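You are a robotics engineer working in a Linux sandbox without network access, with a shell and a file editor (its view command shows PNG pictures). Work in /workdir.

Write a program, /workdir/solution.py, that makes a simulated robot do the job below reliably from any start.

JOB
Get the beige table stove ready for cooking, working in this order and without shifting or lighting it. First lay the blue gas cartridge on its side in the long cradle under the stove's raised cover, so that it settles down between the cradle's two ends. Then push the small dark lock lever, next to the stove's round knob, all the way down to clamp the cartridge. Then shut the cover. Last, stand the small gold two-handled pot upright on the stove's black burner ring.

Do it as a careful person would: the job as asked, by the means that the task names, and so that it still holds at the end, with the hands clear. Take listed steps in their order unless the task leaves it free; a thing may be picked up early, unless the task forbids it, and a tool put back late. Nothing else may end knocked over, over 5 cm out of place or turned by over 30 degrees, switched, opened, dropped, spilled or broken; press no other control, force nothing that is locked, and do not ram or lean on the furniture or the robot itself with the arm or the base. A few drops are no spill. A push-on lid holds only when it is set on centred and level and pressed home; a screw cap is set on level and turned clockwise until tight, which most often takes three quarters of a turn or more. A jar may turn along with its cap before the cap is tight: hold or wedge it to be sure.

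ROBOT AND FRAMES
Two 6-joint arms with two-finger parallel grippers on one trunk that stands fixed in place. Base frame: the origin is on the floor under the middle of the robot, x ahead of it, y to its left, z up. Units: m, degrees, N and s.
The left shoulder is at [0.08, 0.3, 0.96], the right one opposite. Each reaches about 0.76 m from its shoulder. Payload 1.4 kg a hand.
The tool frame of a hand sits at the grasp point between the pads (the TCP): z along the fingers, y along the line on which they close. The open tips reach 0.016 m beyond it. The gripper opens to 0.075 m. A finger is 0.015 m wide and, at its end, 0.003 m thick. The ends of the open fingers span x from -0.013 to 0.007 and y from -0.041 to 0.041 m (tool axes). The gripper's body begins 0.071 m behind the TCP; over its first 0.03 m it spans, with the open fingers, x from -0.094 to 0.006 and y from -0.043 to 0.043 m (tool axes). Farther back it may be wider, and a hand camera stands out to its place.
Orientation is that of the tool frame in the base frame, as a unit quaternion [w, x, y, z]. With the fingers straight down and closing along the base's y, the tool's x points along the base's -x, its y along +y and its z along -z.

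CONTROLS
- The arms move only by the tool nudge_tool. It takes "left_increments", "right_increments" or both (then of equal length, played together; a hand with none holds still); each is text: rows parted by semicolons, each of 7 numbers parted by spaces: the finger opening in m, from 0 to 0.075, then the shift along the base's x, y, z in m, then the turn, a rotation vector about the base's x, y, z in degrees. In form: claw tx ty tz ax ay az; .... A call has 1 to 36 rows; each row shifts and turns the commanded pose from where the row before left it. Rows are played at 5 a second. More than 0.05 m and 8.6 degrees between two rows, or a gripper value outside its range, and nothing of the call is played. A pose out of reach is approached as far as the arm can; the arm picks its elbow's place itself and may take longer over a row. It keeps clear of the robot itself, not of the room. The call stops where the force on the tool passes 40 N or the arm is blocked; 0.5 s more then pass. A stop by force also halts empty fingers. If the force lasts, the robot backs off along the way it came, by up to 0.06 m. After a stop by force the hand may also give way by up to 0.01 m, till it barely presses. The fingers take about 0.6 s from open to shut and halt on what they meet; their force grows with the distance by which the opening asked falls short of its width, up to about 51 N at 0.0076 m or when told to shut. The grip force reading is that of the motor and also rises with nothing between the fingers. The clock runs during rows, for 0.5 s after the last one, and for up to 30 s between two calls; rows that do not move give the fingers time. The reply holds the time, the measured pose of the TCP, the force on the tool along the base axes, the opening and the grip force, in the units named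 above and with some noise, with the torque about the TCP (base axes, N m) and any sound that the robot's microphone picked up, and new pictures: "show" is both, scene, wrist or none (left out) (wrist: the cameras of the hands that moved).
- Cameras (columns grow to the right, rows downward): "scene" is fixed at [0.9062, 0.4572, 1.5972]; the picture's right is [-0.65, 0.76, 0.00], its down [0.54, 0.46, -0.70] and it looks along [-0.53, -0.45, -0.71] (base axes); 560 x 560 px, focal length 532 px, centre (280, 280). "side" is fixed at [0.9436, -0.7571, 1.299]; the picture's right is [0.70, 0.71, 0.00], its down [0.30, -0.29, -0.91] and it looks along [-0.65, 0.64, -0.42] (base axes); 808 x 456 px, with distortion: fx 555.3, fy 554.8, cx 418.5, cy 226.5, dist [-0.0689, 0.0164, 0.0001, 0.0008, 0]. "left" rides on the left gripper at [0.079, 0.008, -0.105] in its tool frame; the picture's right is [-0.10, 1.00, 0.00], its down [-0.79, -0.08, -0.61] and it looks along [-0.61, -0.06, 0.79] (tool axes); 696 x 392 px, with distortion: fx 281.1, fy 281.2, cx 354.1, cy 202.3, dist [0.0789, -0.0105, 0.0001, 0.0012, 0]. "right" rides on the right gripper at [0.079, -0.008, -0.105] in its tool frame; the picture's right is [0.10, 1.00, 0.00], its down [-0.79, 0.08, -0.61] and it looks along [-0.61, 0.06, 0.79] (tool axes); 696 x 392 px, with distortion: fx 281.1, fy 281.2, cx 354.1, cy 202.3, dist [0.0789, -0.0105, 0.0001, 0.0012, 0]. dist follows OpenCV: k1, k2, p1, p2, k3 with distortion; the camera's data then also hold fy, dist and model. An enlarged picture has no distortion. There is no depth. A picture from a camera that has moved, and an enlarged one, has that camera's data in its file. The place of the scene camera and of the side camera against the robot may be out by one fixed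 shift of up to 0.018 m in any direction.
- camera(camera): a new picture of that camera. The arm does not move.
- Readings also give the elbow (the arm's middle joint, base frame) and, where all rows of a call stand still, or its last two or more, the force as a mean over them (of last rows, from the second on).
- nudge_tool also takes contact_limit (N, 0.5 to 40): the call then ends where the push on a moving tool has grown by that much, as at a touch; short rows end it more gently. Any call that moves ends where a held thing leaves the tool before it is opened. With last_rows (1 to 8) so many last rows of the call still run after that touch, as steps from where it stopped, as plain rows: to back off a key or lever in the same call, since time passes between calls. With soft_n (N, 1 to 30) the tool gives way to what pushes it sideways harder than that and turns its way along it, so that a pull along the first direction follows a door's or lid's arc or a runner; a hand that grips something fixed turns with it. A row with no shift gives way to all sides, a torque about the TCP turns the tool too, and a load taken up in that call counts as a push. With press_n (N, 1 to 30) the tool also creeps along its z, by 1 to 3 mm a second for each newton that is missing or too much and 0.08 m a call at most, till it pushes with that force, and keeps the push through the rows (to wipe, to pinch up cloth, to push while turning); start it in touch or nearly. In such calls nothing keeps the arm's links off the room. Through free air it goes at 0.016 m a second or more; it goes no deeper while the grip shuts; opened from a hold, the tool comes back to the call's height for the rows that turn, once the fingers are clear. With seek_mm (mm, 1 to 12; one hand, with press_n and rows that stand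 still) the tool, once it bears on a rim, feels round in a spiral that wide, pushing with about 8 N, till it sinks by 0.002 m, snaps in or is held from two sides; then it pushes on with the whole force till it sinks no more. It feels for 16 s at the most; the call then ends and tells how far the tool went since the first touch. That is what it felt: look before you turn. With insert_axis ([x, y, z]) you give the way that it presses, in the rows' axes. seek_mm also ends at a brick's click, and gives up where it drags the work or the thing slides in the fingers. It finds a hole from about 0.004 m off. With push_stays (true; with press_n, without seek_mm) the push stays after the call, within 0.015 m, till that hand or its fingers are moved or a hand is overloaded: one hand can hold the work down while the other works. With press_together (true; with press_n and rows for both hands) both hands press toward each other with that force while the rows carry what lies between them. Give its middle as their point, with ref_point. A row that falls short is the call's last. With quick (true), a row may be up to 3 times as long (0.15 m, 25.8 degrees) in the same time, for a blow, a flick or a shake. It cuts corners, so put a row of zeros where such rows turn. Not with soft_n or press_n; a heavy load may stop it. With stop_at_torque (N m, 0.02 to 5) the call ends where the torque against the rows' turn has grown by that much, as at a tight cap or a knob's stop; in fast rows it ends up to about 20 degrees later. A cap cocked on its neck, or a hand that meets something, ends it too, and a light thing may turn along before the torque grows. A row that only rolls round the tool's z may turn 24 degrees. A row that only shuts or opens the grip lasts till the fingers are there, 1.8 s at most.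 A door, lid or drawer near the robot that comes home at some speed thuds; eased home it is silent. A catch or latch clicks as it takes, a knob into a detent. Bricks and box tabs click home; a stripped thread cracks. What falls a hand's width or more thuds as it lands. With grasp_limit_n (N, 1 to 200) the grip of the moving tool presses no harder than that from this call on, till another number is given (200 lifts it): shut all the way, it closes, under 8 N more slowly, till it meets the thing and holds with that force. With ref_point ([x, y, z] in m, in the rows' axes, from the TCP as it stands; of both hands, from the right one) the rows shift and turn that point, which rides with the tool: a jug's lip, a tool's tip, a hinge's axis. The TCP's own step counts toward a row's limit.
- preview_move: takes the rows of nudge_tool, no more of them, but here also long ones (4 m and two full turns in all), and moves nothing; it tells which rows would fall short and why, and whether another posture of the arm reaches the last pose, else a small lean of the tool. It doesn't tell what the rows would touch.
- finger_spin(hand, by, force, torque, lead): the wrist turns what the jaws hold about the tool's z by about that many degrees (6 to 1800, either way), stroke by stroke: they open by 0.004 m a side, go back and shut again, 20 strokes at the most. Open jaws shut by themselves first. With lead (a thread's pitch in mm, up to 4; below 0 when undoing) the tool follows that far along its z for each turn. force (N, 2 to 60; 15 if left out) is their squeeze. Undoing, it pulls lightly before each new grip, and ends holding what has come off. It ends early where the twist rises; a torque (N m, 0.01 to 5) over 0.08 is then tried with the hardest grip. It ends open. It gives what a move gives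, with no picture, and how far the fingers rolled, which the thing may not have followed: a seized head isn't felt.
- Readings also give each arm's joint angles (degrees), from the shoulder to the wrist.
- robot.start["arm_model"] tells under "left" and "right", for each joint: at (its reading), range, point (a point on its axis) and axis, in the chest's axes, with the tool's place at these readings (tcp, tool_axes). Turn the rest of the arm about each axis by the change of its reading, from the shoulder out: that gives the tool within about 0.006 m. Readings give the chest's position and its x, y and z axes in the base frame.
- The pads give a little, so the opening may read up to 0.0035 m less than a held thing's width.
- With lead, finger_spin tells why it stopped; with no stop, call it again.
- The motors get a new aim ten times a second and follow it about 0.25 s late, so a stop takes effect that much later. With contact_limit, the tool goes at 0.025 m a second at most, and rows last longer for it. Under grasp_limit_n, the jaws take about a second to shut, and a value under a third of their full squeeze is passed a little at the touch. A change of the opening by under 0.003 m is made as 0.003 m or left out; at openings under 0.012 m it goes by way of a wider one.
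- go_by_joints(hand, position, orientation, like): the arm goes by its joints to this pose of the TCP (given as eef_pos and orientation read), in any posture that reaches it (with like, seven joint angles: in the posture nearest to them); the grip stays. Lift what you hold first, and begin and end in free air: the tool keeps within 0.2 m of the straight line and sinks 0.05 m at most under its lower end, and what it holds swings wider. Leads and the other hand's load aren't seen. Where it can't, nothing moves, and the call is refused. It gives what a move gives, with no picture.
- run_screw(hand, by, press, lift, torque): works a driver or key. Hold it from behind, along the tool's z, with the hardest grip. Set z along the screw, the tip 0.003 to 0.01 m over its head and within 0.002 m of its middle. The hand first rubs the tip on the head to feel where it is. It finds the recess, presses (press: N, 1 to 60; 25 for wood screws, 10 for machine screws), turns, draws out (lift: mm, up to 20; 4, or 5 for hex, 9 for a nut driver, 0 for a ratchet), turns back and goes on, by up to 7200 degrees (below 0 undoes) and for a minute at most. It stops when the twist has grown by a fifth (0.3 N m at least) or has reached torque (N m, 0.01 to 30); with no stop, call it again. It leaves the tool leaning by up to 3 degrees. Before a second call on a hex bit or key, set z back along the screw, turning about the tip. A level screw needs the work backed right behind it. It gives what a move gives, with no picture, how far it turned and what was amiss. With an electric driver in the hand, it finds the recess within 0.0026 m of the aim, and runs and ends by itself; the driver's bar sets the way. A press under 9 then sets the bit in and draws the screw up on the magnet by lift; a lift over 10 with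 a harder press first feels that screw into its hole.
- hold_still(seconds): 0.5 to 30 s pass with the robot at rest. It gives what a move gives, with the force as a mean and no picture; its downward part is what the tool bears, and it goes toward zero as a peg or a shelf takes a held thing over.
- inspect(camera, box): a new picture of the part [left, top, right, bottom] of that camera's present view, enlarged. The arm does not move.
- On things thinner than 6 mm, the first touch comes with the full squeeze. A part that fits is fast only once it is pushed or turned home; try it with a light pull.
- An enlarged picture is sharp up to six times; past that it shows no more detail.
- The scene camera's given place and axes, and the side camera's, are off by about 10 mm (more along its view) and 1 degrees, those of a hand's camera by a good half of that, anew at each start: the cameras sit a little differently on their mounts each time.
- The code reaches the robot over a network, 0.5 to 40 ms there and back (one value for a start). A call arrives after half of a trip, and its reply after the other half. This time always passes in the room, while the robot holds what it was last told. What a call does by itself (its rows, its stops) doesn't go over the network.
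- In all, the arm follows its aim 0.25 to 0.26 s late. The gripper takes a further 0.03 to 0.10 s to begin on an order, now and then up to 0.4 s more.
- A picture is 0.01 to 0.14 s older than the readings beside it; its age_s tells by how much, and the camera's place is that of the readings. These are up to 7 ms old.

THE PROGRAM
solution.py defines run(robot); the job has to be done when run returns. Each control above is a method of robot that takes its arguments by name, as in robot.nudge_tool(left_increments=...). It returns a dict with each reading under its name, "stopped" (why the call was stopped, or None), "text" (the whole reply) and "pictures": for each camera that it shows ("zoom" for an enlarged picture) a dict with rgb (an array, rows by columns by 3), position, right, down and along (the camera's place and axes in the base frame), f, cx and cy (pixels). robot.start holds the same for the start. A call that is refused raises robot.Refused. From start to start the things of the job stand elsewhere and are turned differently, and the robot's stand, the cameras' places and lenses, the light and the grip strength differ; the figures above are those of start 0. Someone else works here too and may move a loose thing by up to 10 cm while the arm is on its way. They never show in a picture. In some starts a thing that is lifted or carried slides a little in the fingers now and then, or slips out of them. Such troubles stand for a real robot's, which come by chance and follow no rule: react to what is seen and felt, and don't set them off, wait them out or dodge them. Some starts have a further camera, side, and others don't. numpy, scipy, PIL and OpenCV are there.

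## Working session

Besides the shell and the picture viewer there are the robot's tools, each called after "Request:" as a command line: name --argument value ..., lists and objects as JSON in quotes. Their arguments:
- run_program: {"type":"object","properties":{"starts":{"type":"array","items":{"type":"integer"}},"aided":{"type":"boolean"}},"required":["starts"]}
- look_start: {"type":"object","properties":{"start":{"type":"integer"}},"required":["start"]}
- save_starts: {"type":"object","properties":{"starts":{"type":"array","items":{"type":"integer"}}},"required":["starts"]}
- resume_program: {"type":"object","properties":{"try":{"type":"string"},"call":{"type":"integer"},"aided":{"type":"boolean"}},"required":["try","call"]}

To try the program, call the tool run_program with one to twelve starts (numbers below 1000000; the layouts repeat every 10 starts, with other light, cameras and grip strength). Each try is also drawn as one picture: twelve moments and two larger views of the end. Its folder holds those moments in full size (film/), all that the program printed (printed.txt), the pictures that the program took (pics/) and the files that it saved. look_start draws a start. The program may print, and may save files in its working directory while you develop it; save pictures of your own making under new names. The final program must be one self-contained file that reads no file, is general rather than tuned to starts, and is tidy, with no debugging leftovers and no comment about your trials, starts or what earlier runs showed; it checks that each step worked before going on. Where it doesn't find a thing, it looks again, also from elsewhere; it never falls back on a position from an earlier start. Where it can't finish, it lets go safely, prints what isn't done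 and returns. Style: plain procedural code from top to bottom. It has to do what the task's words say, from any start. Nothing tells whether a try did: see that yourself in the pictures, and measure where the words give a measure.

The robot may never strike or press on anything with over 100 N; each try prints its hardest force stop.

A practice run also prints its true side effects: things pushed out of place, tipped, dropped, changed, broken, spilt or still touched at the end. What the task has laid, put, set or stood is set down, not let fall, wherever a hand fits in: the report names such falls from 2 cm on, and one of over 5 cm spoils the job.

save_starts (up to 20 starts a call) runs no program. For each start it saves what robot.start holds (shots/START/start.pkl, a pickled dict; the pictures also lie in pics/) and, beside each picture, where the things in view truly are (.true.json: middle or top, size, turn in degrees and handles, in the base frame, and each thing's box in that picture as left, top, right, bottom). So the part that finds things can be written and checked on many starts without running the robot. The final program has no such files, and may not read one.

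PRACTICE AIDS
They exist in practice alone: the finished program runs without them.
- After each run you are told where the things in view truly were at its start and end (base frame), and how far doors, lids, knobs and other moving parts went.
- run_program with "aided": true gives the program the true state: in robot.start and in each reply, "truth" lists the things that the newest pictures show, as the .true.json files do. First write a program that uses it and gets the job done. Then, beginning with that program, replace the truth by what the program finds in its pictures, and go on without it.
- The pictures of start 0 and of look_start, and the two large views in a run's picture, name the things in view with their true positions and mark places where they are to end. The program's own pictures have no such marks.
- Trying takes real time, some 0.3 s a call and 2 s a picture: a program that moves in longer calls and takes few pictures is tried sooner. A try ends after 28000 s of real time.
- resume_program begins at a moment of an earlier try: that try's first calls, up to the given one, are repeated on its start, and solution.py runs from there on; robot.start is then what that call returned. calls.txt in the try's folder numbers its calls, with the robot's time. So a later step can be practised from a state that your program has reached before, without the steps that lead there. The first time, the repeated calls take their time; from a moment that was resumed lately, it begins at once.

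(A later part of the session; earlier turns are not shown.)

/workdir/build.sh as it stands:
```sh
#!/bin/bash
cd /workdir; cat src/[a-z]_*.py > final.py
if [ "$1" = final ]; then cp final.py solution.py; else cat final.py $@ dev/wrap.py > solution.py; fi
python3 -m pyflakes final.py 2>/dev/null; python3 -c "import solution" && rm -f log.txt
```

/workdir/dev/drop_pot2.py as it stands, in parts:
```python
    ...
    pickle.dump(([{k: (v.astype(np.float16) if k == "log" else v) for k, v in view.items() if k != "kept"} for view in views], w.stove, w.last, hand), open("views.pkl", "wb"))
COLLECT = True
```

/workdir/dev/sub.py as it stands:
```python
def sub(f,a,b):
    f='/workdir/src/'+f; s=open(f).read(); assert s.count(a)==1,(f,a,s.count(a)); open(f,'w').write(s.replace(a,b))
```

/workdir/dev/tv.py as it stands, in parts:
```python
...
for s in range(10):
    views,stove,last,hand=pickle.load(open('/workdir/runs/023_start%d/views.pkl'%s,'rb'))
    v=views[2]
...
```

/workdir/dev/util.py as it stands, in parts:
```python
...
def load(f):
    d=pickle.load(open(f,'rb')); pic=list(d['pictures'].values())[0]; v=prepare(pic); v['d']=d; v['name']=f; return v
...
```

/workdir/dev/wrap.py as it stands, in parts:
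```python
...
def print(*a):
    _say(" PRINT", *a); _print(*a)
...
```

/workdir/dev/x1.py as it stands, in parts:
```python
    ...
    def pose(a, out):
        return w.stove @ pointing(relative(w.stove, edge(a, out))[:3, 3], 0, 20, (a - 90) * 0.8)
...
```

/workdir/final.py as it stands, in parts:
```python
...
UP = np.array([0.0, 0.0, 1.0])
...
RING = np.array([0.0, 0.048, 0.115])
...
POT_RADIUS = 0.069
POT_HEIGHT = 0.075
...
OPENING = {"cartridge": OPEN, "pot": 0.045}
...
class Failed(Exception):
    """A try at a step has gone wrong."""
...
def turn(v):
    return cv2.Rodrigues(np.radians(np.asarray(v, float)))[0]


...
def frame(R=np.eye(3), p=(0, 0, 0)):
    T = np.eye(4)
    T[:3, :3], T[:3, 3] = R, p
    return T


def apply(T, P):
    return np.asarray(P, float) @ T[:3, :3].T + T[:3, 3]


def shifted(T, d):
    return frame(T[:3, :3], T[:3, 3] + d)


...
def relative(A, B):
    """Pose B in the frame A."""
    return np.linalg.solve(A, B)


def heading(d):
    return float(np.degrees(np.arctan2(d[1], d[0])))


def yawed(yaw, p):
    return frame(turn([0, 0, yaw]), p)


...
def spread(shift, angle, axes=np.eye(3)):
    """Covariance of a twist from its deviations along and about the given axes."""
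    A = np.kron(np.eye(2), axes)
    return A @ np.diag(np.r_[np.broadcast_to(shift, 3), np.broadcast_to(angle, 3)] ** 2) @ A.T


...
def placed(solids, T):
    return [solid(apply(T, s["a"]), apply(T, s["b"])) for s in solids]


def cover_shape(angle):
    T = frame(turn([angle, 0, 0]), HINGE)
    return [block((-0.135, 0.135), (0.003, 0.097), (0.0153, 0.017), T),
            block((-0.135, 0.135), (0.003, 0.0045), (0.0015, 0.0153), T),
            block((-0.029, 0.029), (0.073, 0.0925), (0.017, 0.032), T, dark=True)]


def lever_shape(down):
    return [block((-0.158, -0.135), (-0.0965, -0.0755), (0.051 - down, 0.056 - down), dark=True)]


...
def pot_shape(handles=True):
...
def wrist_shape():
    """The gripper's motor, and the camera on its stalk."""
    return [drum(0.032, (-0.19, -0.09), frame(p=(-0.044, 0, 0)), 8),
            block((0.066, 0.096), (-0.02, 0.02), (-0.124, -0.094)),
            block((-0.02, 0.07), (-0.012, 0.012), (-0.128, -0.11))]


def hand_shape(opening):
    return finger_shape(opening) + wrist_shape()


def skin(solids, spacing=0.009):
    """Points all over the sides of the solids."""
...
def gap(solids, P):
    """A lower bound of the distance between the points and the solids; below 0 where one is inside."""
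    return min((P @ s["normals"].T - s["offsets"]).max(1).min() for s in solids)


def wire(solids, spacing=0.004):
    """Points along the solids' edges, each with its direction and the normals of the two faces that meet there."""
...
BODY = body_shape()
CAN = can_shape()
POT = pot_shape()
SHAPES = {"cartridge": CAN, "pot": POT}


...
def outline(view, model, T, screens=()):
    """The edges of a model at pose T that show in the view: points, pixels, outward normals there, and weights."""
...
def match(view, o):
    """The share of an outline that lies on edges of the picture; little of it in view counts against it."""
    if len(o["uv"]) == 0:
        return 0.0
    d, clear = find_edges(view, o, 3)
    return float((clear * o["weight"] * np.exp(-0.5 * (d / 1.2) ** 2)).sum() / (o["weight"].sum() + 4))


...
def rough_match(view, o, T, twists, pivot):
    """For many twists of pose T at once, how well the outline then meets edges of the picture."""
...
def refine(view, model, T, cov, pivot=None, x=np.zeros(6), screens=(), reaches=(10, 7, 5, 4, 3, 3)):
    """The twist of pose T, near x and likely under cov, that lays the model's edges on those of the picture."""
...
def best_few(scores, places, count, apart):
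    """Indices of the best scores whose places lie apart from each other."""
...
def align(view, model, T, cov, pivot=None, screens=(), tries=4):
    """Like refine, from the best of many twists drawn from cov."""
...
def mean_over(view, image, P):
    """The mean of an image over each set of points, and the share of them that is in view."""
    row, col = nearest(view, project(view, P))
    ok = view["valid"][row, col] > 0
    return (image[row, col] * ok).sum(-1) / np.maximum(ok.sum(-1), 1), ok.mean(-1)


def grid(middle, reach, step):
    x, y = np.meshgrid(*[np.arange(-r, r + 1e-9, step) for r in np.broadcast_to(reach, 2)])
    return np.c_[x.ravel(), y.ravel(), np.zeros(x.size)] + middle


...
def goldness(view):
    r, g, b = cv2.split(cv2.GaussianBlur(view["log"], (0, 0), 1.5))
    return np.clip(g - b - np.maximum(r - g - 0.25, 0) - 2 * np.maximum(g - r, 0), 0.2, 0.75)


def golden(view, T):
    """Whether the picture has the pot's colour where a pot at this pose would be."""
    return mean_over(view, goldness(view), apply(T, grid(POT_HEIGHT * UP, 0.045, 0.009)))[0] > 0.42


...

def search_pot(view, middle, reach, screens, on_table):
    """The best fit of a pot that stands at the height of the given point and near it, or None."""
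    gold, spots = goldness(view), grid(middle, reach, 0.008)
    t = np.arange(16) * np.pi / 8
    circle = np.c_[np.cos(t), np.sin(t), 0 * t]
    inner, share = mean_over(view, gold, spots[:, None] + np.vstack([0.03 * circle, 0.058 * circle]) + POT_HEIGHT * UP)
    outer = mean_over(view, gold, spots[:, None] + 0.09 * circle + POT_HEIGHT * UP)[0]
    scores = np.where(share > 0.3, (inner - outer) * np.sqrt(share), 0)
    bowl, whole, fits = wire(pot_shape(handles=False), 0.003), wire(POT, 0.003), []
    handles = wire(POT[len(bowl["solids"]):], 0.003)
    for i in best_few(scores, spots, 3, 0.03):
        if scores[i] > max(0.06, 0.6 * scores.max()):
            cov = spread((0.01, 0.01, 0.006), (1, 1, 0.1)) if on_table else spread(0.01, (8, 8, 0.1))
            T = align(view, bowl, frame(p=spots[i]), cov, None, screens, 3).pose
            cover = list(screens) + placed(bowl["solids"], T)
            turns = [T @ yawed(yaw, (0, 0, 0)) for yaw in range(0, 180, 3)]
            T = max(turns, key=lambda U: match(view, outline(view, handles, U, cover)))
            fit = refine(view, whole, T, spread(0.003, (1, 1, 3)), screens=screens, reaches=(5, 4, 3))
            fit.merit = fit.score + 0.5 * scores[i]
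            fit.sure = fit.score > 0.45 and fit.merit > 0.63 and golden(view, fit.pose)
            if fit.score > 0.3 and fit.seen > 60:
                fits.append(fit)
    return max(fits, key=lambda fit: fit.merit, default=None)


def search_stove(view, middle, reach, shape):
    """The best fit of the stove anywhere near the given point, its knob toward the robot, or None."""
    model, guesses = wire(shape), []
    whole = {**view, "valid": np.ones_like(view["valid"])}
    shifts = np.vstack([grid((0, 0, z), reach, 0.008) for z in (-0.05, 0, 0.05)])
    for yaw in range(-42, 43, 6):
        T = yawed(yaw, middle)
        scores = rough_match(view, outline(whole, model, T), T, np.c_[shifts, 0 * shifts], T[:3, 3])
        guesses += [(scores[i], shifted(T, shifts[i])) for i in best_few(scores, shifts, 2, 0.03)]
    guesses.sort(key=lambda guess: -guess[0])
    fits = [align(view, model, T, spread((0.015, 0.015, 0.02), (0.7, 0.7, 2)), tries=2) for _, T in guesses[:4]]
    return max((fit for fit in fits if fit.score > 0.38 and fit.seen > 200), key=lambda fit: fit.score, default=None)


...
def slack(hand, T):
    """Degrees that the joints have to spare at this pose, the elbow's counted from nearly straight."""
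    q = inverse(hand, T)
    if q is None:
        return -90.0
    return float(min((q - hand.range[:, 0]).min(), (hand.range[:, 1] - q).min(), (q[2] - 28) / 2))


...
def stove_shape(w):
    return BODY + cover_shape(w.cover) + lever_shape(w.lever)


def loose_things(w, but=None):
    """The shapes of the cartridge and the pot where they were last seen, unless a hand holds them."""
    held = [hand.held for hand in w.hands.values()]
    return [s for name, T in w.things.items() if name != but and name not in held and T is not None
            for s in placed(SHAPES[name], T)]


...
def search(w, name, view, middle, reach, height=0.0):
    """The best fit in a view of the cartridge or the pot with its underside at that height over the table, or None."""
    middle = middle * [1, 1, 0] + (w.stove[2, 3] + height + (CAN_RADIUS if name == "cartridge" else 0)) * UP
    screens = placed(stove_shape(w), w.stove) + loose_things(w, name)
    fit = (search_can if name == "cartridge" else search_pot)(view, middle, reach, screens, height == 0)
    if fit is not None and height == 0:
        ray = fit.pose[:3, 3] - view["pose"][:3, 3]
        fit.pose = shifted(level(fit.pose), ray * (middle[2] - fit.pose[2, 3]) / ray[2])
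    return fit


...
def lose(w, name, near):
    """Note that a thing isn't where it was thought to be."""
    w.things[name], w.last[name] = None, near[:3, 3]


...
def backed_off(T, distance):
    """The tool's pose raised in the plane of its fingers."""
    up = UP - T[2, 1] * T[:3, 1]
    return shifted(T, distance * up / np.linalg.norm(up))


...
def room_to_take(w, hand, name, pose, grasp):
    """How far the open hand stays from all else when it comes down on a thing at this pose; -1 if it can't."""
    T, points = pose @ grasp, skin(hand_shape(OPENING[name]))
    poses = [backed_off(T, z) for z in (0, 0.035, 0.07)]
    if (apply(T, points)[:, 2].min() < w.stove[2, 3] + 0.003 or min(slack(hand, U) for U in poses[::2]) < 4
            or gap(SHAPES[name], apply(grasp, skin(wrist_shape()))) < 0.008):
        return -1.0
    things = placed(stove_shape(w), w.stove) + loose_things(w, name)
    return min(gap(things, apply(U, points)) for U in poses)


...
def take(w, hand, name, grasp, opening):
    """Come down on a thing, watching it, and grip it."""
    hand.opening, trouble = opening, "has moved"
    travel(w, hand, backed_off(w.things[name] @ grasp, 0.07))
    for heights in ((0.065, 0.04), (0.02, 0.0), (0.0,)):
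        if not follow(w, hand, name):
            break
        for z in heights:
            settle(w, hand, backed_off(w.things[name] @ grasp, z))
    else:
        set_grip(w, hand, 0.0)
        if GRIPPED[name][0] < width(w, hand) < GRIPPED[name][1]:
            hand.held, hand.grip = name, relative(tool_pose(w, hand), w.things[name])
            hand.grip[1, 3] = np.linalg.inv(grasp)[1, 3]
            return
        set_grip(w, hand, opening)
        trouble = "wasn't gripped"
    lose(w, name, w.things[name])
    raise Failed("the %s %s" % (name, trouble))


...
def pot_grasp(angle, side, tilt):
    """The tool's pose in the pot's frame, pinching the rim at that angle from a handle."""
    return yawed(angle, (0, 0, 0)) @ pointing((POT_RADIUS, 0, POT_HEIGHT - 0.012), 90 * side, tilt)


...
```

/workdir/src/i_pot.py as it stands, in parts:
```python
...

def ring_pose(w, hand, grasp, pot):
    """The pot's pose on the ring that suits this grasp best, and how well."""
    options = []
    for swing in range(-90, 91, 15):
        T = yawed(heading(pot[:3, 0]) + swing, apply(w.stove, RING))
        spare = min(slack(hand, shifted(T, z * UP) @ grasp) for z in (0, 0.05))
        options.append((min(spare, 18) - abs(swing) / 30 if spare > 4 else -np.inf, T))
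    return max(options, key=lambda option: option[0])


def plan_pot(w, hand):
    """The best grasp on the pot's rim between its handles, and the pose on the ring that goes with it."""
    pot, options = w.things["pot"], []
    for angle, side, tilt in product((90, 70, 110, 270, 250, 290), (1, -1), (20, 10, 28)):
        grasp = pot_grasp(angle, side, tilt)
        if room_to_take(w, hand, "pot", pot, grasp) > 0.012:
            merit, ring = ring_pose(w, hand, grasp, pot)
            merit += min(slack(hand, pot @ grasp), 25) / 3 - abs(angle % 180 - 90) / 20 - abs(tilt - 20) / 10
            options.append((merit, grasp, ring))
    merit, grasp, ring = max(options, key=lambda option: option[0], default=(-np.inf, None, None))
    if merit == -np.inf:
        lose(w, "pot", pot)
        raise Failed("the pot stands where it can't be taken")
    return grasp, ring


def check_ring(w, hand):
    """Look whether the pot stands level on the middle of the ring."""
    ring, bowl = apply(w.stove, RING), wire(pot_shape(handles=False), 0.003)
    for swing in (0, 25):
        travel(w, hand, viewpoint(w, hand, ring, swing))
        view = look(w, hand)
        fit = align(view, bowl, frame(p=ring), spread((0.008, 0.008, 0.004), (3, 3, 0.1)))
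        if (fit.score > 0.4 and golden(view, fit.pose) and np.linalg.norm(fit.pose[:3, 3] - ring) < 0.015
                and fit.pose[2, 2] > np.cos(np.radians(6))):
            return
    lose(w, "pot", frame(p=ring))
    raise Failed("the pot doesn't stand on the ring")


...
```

View /workdir/v.png

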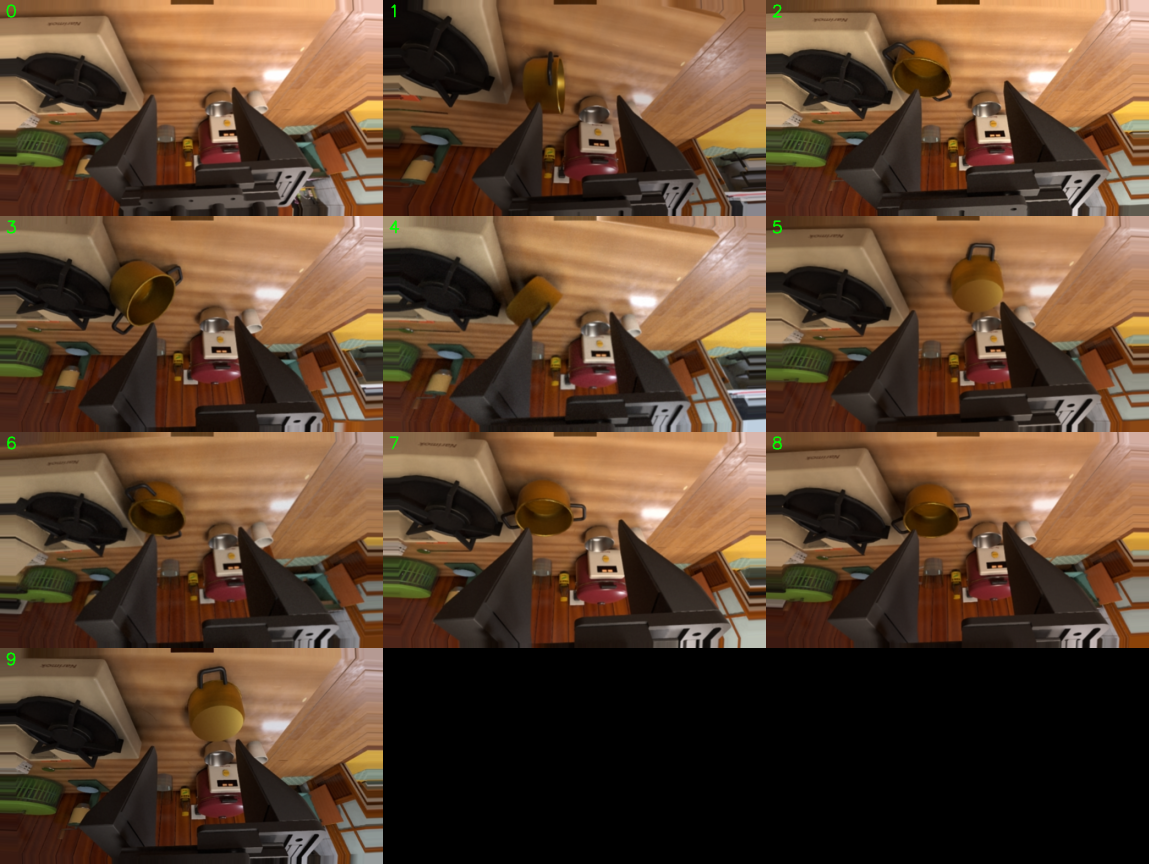

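```bash
cd /workdir && python3 - <<'E'
import re
s=open('src/c_vision.py').read()
a=s.index('def search_pot('); b=s.index('def search_stove(')
new='''def fit_handles(view, T, screens):
    """Turn a pot whose bowl lies on the picture's edges about its axis till its handles do, too."""
    handles, cover = wire(POT[len(BOWL):], 0.003), list(screens) + placed(BOWL, T)
    turns = [T @ yawed(yaw, (0, 0, 0)) for yaw in range(0, 180, 3)]
    T = max(turns, key=lambda U: match(view, outline(view, handles, U, cover)))
    return refine(view, wire(POT, 0.003), T, spread(0.003, (1, 1, 3), T[:3, :3]), screens=screens, reaches=(5, 4, 3))


def fit_tipped(view, spot, screens):
    """The best fit of a pot that leans or lies on its side, where an upright one at this spot would show."""
    bowl, guesses, shifts = wire(BOWL, 0.003), [], grid((0, 0, 0), 0.048, 0.008)
    ray = spot + 0.05 * UP - view["pose"][:3, 3]
    for tilt, yaw in product((15, 32, 50, 70, 90), range(0, 360, 15)):
        height = np.dot((POT_HEIGHT / 2, POT_RADIUS), (np.cos(np.radians(tilt)), np.sin(np.radians(tilt))))
        middle = spot + 0.05 * UP + ray * (height - 0.05) / ray[2]
        T = yawed(yaw, middle) @ frame(turn([0, tilt, 0])) @ frame(p=-POT_HEIGHT / 2 * UP)
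        o = outline(view, bowl, T)
        if len(o["uv"]) > 60:
            scores = rough_match(view, o, T, np.c_[shifts, 0 * shifts], middle)
            guesses.append((scores.max(), shifted(T, shifts[scores.argmax()])))
    guesses.sort(key=lambda guess: -guess[0])
    poses = [align(view, bowl, T, spread(0.006, (6, 6, 0.1), T[:3, :3]), apply(T, POT_HEIGHT / 2 * UP), screens, 2).pose
             for _, T in guesses[:6]]
    return max((fit_handles(view, T, screens) for T in poses), key=lambda fit: fit.score, default=None)


def search_pot(view, middle, reach, screens, on_table):
    """The best fit of a pot that rests at the height of the given point and near it, or None."""
    gold, spots = goldness(view), grid(middle, reach, 0.008)
    t = np.arange(16) * np.pi / 8
    circle = np.c_[np.cos(t), np.sin(t), 0 * t]
    inner, share = mean_over(view, gold, spots[:, None] + np.vstack([0.03 * circle, 0.058 * circle]) + POT_HEIGHT * UP)
    outer = mean_over(view, gold, spots[:, None] + 0.09 * circle + POT_HEIGHT * UP)[0]
    scores, fits = np.where(share > 0.3, (inner - outer) * np.sqrt(share), 0), []
    cov = spread((0.01, 0.01, 0.006), (1, 1, 0.1)) if on_table else spread(0.01, (8, 8, 0.1))
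    for i in best_few(scores, spots, 3, 0.03):
        if scores[i] > max(0.06, 0.6 * scores.max()):
            fit = fit_handles(view, align(view, wire(BOWL, 0.003), frame(p=spots[i]), cov, None, screens, 3).pose, screens)
            if on_table and fit.score < 0.55 and scores[i] == scores.max():
                tipped = fit_tipped(view, spots[i], screens)
                fit = tipped if tipped is not None and tipped.score > fit.score + 0.08 else fit
            fit.merit = fit.score + 0.5 * scores[i]
            fit.sure = fit.score > 0.45 and fit.merit > 0.63 and golden(view, fit.pose)
            if fit.score > 0.3 and fit.seen > 60:
                fits.append(fit)
    return max(fits, key=lambda fit: fit.merit, default=None)


'''
open('src/c_vision.py','w').write(s[:a]+new+s[b:])
exec(open('dev/sub.py').read())
sub('b_models.py','POT = pot_shape()\n','POT = pot_shape()\nBOWL = pot_shape(handles=False)\n')
sub('i_pot.py','wire(pot_shape(handles=False), 0.003)','wire(BOWL, 0.003)')
E
./build.sh final; cat > dev/t11.py <<'E'
import sys, pickle, time, numpy as np, cv2
sys.path.insert(0,'/workdir')
from final import *
ims=[]
for s in map(int,sys.argv[1].split(',')):
    views,stove,last,hand=pickle.load(open('/workdir/runs/023_start%d/views.pkl'%s,'rb'))
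    screens=placed(BODY+cover_shape(115)+lever_shape(0),stove)
    for k,v in enumerate(views):
        if k<2: continue
        v['log']=v['log'].astype(np.float32); v['kept']={}
        t=time.time()
        fit=search_pot(v,apply(stove,(0,0.25,0)),0.2,screens,True)
        im=np.clip(np.exp(v['log'])-25,0,255).astype(np.uint8)[...,::-1].copy()
        if fit is None: print(s,k,None,'%.1fs'%(time.time()-t))
        else:
            T=relative(stove,fit.pose)
            print(s,k,'s%.2f m%.2f sure%d n%d'%(fit.score,fit.merit,fit.sure,fit.seen),np.round(apply(T,[0,0,.0375])*1000),'tilt %.0f az %.0f'%(np.degrees(np.arccos(T[2,2])),heading(T[:3,2])),'low %.0f'%(1000*apply(T,skin(POT))[:,2].min()),'%.1fs'%(time.time()-t))
            for u in outline(v,wire(POT),fit.pose,screens)['uv']: cv2.circle(im,tuple(np.rint(u*8).astype(int).tolist()),8,(0,255,0),-1,cv2.LINE_AA,3)
        cv2.putText(im,'%d %d'%(s,k),(10,30),0,1,(0,255,0),2)
        ims.append(cv2.resize(im[:280,100:600],None,fx=.6,fy=.6,interpolation=cv2.INTER_AREA))
cv2.imwrite('/workdir/v.png',np.vstack([np.hstack(ims[i:i+5]) for i in range(0,len(ims),5)]))
E
rm -f v.png; python3 dev/t11.py 1,2,3,4,5,7,8,9
```

```text
1 2 s0.61 m0.75 sure1 n445 [ 46. 273.  71.] tilt 89 az 103 low -1 7.9s
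1 3 s0.60 m0.73 sure1 n519 [ 55. 271.  65.] tilt 89 az 103 low -6 7.8s
1 4 s0.54 m0.68 sure1 n271 [ 49. 276.  68.] tilt 85 az 105 low -3 7.9s
1 5 s0.57 m0.71 sure1 n272 [ 51. 272.  66.] tilt 88 az 105 low -36 7.1s
1 6 s0.57 m0.71 sure1 n368 [ 46. 271.  71.] tilt 88 az 103 low 1 7.5s
2 2 s0.56 m0.73 sure1 n487 [  1. 239.  34.] tilt 1 az -27 low -1 2.7s
2 3 s0.58 m0.76 sure1 n503 [  2. 235.  31.] tilt 1 az -87 low -4 2.8s
2 4 s0.64 m0.85 sure1 n495 [  1. 243.  30.] tilt 1 az -10 low -4 1.8s
2 5 s0.57 m0.79 sure1 n461 [  5. 240.  28.] tilt 1 az -68 low -7 1.8s
2 6 s0.56 m0.78 sure1 n500 [  2. 240.  31.] tilt 1 az -30 low -3 2.0s
3 2 s0.60 m0.76 sure1 n509 [  8. 223.  65.] tilt 48 az 89 low -8 8.1s
3 3 s0.61 m0.77 sure1 n523 [  3. 223.  67.] tilt 46 az 87 low -5 8.1s
3 4 s0.60 m0.82 sure1 n509 [  4. 224.  69.] tilt 48 az 89 low -5 8.5s
3 5 s0.63 m0.83 sure1 n537 [  6. 224.  66.] tilt 48 az 89 low -7 8.4s
3 6 s0.60 m0.81 sure1 n481 [  3. 224.  69.] tilt 48 az 89 low -5 7.2s
4 2 s0.59 m0.76 sure0 n241 [ 24. 233.  82.] tilt 64 az 59 low 6 7.4s
4 3 s0.61 m0.77 sure1 n498 [ 33. 235.  73.] tilt 65 az 59 low -4 8.2s
4 4 s0.51 m0.69 sure1 n280 [ 42. 240.  70.] tilt 58 az 64 low -6 8.1s
4 5 s0.45 m0.61 sure0 n266 [ 30. 231.  72.] tilt 68 az 57 low -19 9.6s
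4 6 s0.59 m0.76 sure1 n261 [ 34. 233.  71.] tilt 65 az 61 low -5 6.7s
5 2 s0.32 m0.47 sure0 n478 [  5. 385.  32.] tilt 1 az 6 low -2 8.4s
5 3 s0.32 m0.49 sure0 n472 [  5. 389.  31.] tilt 0 az 36 low -2 6.9s
5 4 s0.35 m0.47 sure0 n472 [  5. 381.  35.] tilt 1 az 39 low -0 7.4s
5 5 s0.32 m0.48 sure0 n509 [  4. 383.  34.] tilt 1 az -14 low -1 7.7s
5 6 s0.36 m0.49 sure0 n224 [ -5. 382.  40.] tilt 0 az 152 low 6 5.9s
7 2 s0.57 m0.73 sure1 n464 [ 27. 261.  33.] tilt 1 az 71 low -2 2.9s
7 3 s0.57 m0.69 sure1 n484 [ 24. 256.  35.] tilt 2 az 109 low -1 8.1s
7 4 s0.62 m0.81 sure1 n514 [ 28. 267.  30.] tilt 3 az 70 low -8 2.8s
7 5 s0.59 m0.78 sure1 n479 [ 26. 262.  33.] tilt 2 az 71 low -3 2.7s
7 6 s0.58 m0.78 sure1 n500 [ 26. 263.  32.] tilt 2 az 68 low -4 2.7s
8 2 s0.56 m0.71 sure1 n468 [ 32. 265.  36.] tilt 2 az 51 low 1 2.5s
8 3 s0.57 m0.72 sure1 n487 [ 33. 260.  34.] tilt 2 az 124 low -1 2.7s
8 4 s0.62 m0.82 sure1 n522 [ 37. 269.  30.] tilt 3 az 75 low -7 2.6s
8 5 s0.57 m0.76 sure1 n488 [ 35. 266.  33.] tilt 2 az 81 low -2 2.6s
8 6 s0.58 m0.78 sure1 n493 [ 34. 267.  33.] tilt 2 az 72 low -3 2.8s
9 2 s0.35 m0.51 sure0 n508 [-17. 396.  32.] tilt 1 az -10 low -2 8.0s
9 3 s0.33 m0.51 sure0 n444 [-17. 396.  30.] tilt 1 az 33 low -4 6.4s
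9 4 None 7.2s
9 5 None 7.5s
9 6 s0.38 m0.49 sure0 n158 [-29. 391.  41.] tilt 1 az 123 low 6 4.9s
```

View /workdir/v.png

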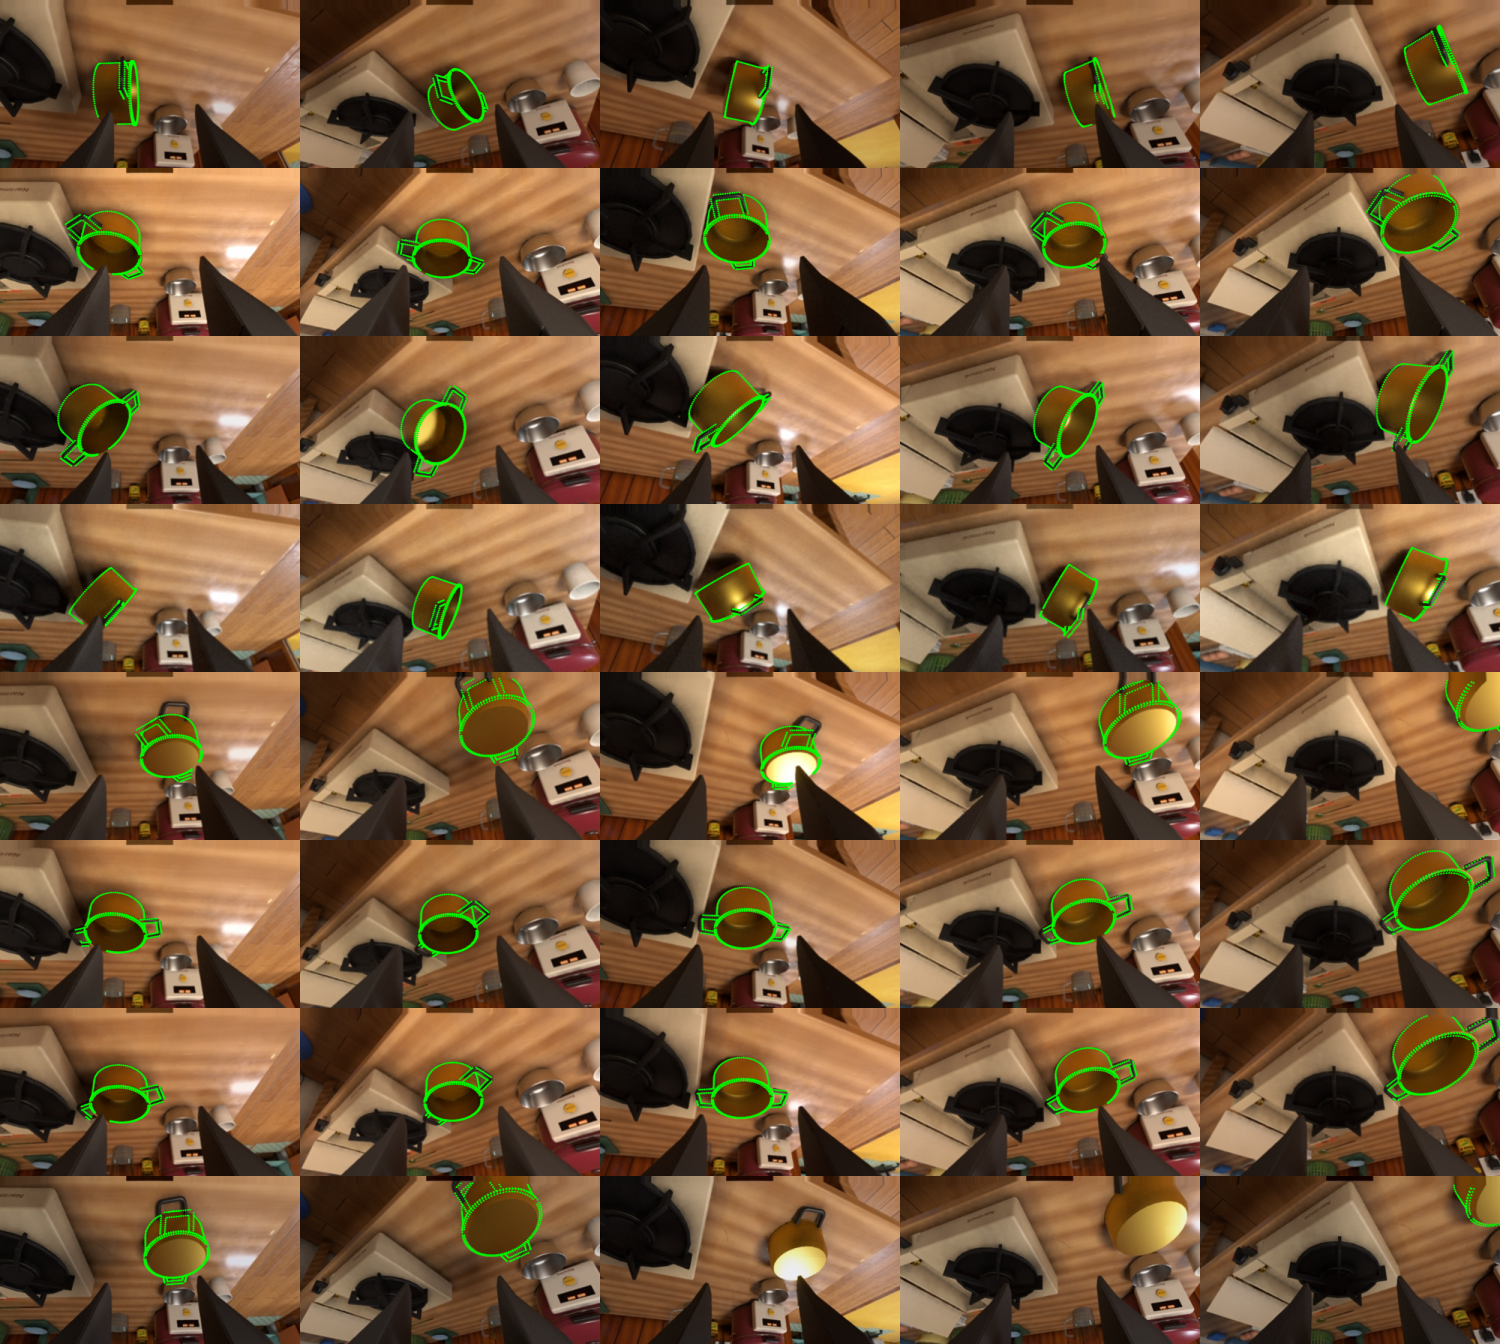

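```bash
cd /workdir && python3 - <<'E'
exec(open('dev/sub.py').read())
sub('c_vision.py','''            fit = fit_handles(view, align(view, wire(BOWL, 0.003), frame(p=spots[i]), cov, None, screens, 3).pose, screens)
''','''            bowl = align(view, wire(BOWL, 0.003), frame(p=spots[i]), cov, None, screens, 3)
            fit = fit_handles(view, bowl.pose, screens)
''')
sub('e_looks.py','''    if fit is not None and height == 0:
        ray''','''    if fit is not None and height == 0 and fit.pose[2, 2] > np.cos(np.radians(8)):
        ray''')
sub('f_hold.py','''    T, points = pose @ grasp, skin(hand_shape(OPENING[name]))
    poses = [backed_off(T, z) for z in (0, 0.035, 0.07)]
    if (apply(T, points)[:, 2].min() < w.stove[2, 3] + 0.003 or min(slack(hand, U) for U in poses[::2]) < 4
            or gap(SHAPES[name], apply(grasp, skin(wrist_shape()))) < 0.008):
        return -1.0
    things = placed(stove_shape(w), w.stove) + loose_things(w, name)
    return min(gap(things, apply(U, points)) for U in poses)
''','''    poses, points = [pose @ backed_off(grasp, z) for z in (0, 0.035, 0.07)], skin(hand_shape(OPENING[name]))
    if (apply(poses[0], points)[:, 2].min() < w.stove[2, 3] + 0.003 or min(slack(hand, T) for T in poses[::2]) < 4
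            or gap(SHAPES[name], apply(grasp, skin(wrist_shape()))) < 0.008):
        return -1.0
    things = placed(stove_shape(w), w.stove) + loose_things(w, name)
    return min(gap(things, apply(T, points)) for T in poses)
''')
sub('f_hold.py','backed_off(w.things[name] @ grasp, 0.07)','w.things[name] @ backed_off(grasp, 0.07)')
sub('f_hold.py','backed_off(w.things[name] @ grasp, z)','w.things[name] @ backed_off(grasp, z)')
E
./build.sh final; cat > dev/t12.py <<'E'
import sys, pickle, time, numpy as np, cv2
sys.path.insert(0,'/workdir')
from final import *
for s in (1,3,4):
    views,stove,last,hand=pickle.load(open('/workdir/runs/023_start%d/views.pkl'%s,'rb'))
    screens=placed(BODY+cover_shape(115)+lever_shape(0),stove)
    v=views[3]; v['log']=v['log'].astype(np.float32); v['kept']={}
    pot=search_pot(v,apply(stove,(0,0.25,0)),0.2,screens,True).pose
    w=SimpleNamespace(stove=stove,cover=0.,lever=0.028,things={'pot':pot,'cartridge':None},hands={'left':hand})
    pickle.dump((w,hand),open('/workdir/dev/tip%d.pkl'%s,'wb'))
    print(s,np.round(relative(stove,pot),2))
    for angle,side,tilt in product([a+b for a in (90,270) for b in (0,-20,20,-40,40)],(1,-1),(0,20,35,50,60)):
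        g=pot_grasp(angle,side,tilt)
        r=room_to_take(w,hand,'pot',pot,g)
        if r>0.005:
            best=max((min(slack(hand,yawed(y,apply(stove,RING)+z*UP)@g) for z in (0,0.05)),y) for y in range(0,360,30))
            print('  ',angle,side,tilt,'room %.0f slack %.0f'%(r*1000,slack(hand,pot@g)),'z',np.round((pot@g)[:3,2],2),'ring',np.round(best))
E
python3 dev/t12.py
```

```text
1 [[-0.92  0.33 -0.23  0.06]
 [-0.22  0.06  0.97  0.23]
 [ 0.33  0.94  0.01  0.06]
 [ 0.    0.    0.    1.  ]]
   90 1 35 room 117 slack 15 z [ 0.71 -0.67 -0.2 ] ring [ 36. 120.]
   90 1 50 room 91 slack 31 z [ 0.85 -0.46 -0.26] ring [ 45. 120.]
   90 1 60 room 78 slack 30 z [ 0.91 -0.3  -0.29] ring [ 42. 150.]
   110 1 35 room 120 slack 20 z [ 0.62 -0.69 -0.38] ring [36. 90.]
   110 1 50 room 90 slack 35 z [ 0.72 -0.48 -0.5 ] ring [ 44. 120.]
   110 1 60 room 72 slack 33 z [ 0.76 -0.33 -0.56] ring [ 43. 150.]
   130 1 35 room 123 slack 25 z [ 0.47 -0.72 -0.5 ] ring [36. 90.]
   130 1 50 room 113 slack 33 z [ 0.52 -0.53 -0.67] ring [45. 90.]
   130 1 60 room 95 slack 34 z [ 0.54 -0.38 -0.75] ring [ 46. 120.]
   310 -1 60 room 61 slack 40 z [ 0.54 -0.38 -0.75] ring [43. 90.]
3 [[-0.23 -0.97  0.03  0.  ]
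 [ 0.68 -0.14  0.72  0.2 ]
 [-0.7   0.19  0.69  0.04]
 [ 0.    0.    0.    1.  ]]
   90 1 0 room 48 slack 26 z [-0.04 -0.72 -0.69] ring [-8. 30.]
   90 -1 0 room 47 slack 29 z [-0.04 -0.72 -0.69] ring [-6. 90.]
   90 -1 20 room 50 slack 25 z [-0.12 -0.45 -0.89] ring [ 2. 30.]
   90 -1 35 room 53 slack 19 z [-0.16 -0.2  -0.97] ring [20.  0.]
   70 -1 0 room 65 slack 27 z [-0.04 -0.72 -0.69] ring [-10.  90.]
   70 -1 20 room 67 slack 33 z [ 0.   -0.45 -0.89] ring [ 1. 30.]
   70 -1 35 room 69 slack 34 z [ 0.04 -0.2  -0.98] ring [19. 30.]
   70 -1 50 room 52 slack 29 z [ 0.07  0.06 -1.  ] ring [31.  0.]
   70 -1 60 room 33 slack 25 z [ 0.09  0.23 -0.97] ring [38.  0.]
   110 1 20 room 37 slack 21 z [ 0.14 -0.88 -0.44] ring [ 3. 90.]
   110 1 35 room 39 slack 9 z [ 0.27 -0.94 -0.22] ring [20. 90.]
   110 -1 0 room 35 slack 8 z [-0.04 -0.72 -0.69] ring [-7. 60.]
   50 -1 0 room 75 slack 23 z [-0.04 -0.72 -0.69] ring [ -7. 120.]
   50 -1 20 room 77 slack 34 z [ 0.12 -0.48 -0.87] ring [ 3. 60.]
   50 -1 35 room 57 slack 39 z [ 0.23 -0.25 -0.94] ring [19. 30.]
   50 -1 50 room 40 slack 43 z [ 0.32 -0.01 -0.95] ring [32. 30.]
   50 -1 60 room 31 slack 41 z [ 0.38  0.16 -0.91] ring [38. 30.]
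   130 1 20 room 37 slack 27 z [ 0.23 -0.83 -0.5 ] ring [ 5. 60.]
   130 1 35 room 37 slack 22 z [ 0.42 -0.85 -0.33] ring [20. 90.]
   130 1 50 room 37 slack 23 z [ 0.58 -0.81 -0.12] ring [32. 90.]
   230 1 35 room 34 slack 14 z [ 0.23 -0.25 -0.94] ring [ 20. 330.]
   230 1 50 room 37 slack 19 z [ 0.32 -0.01 -0.95] ring [ 32. 330.]
   230 1 60 room 38 slack 21 z [ 0.38  0.16 -0.91] ring [38.  0.]
4 [[-0.76  0.44  0.47  0.02]
 [ 0.11 -0.63  0.77  0.21]
 [ 0.64  0.64  0.43  0.06]
 [ 0.    0.    0.    1.  ]]
   50 1 60 room 46 slack 20 z [ 0.52 -0.81 -0.28] ring [ 38. 180.]
   270 -1 60 room 105 slack 23 z [ 0.43 -0.48 -0.77] ring [ 38. 180.]
```

```bash
cd /workdir && python3 - <<'E'
s=open('src/i_pot.py').read()
a=s.index('def ring_pose('); b=s.index('def check_ring(')
new='''def ring_pose(w, hand, grasp, pot):
    """How well the ring can be reached with this grasp, and the pot's pose on it that suits the grasp best."""
    options = []
    for swing in sorted(range(-135, 136, 15), key=abs):
        T = yawed(heading(pot[:3, 0]) + swing, apply(w.stove, RING))
        spare = min(slack(hand, shifted(T, z * UP) @ grasp) for z in (0, 0.05))
        options.append((min(spare, 18) - abs(swing) / 30 if spare > 4 else -np.inf, T))
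        if spare >= 18:
            break
    return max(options, key=lambda option: option[0])


def plan_pot(w, hand):
    """The best grasp on the pot's rim between its handles, and the pose on the ring that goes with it.
    Slanting grasps, as a tipped pot needs them, come second."""
    pot, options = w.things["pot"], []
    for offsets, tilts in (((0, -20, 20), (20, 10, 28)), ((0, -20, 20, -38, 38), (38, 50, 60))):
        for middle, offset, side, tilt in product((90, 270), offsets, (1, -1), tilts):
            grasp = pot_grasp(middle + offset, side, tilt)
            if room_to_take(w, hand, "pot", pot, grasp) > 0.012:
                merit, ring = ring_pose(w, hand, grasp, pot)
                merit += min(slack(hand, pot @ grasp), 25) / 3 - abs(offset) / 20 - abs(tilt - 20) / 10
                options += [(merit, grasp, ring)] if merit > -np.inf else []
        if options:
            return max(options, key=lambda option: option[0])[1:]
    lose(w, "pot", pot)
    raise Failed("the pot is where it can't be taken")


'''
open('src/i_pot.py','w').write(s[:a]+new+s[b:])
E
sed -i 's/^COLLECT = True/COLLECT = False/' dev/drop_pot2.py; ./build.sh dev/drop_pot2.py
```

```text
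(no output)
```

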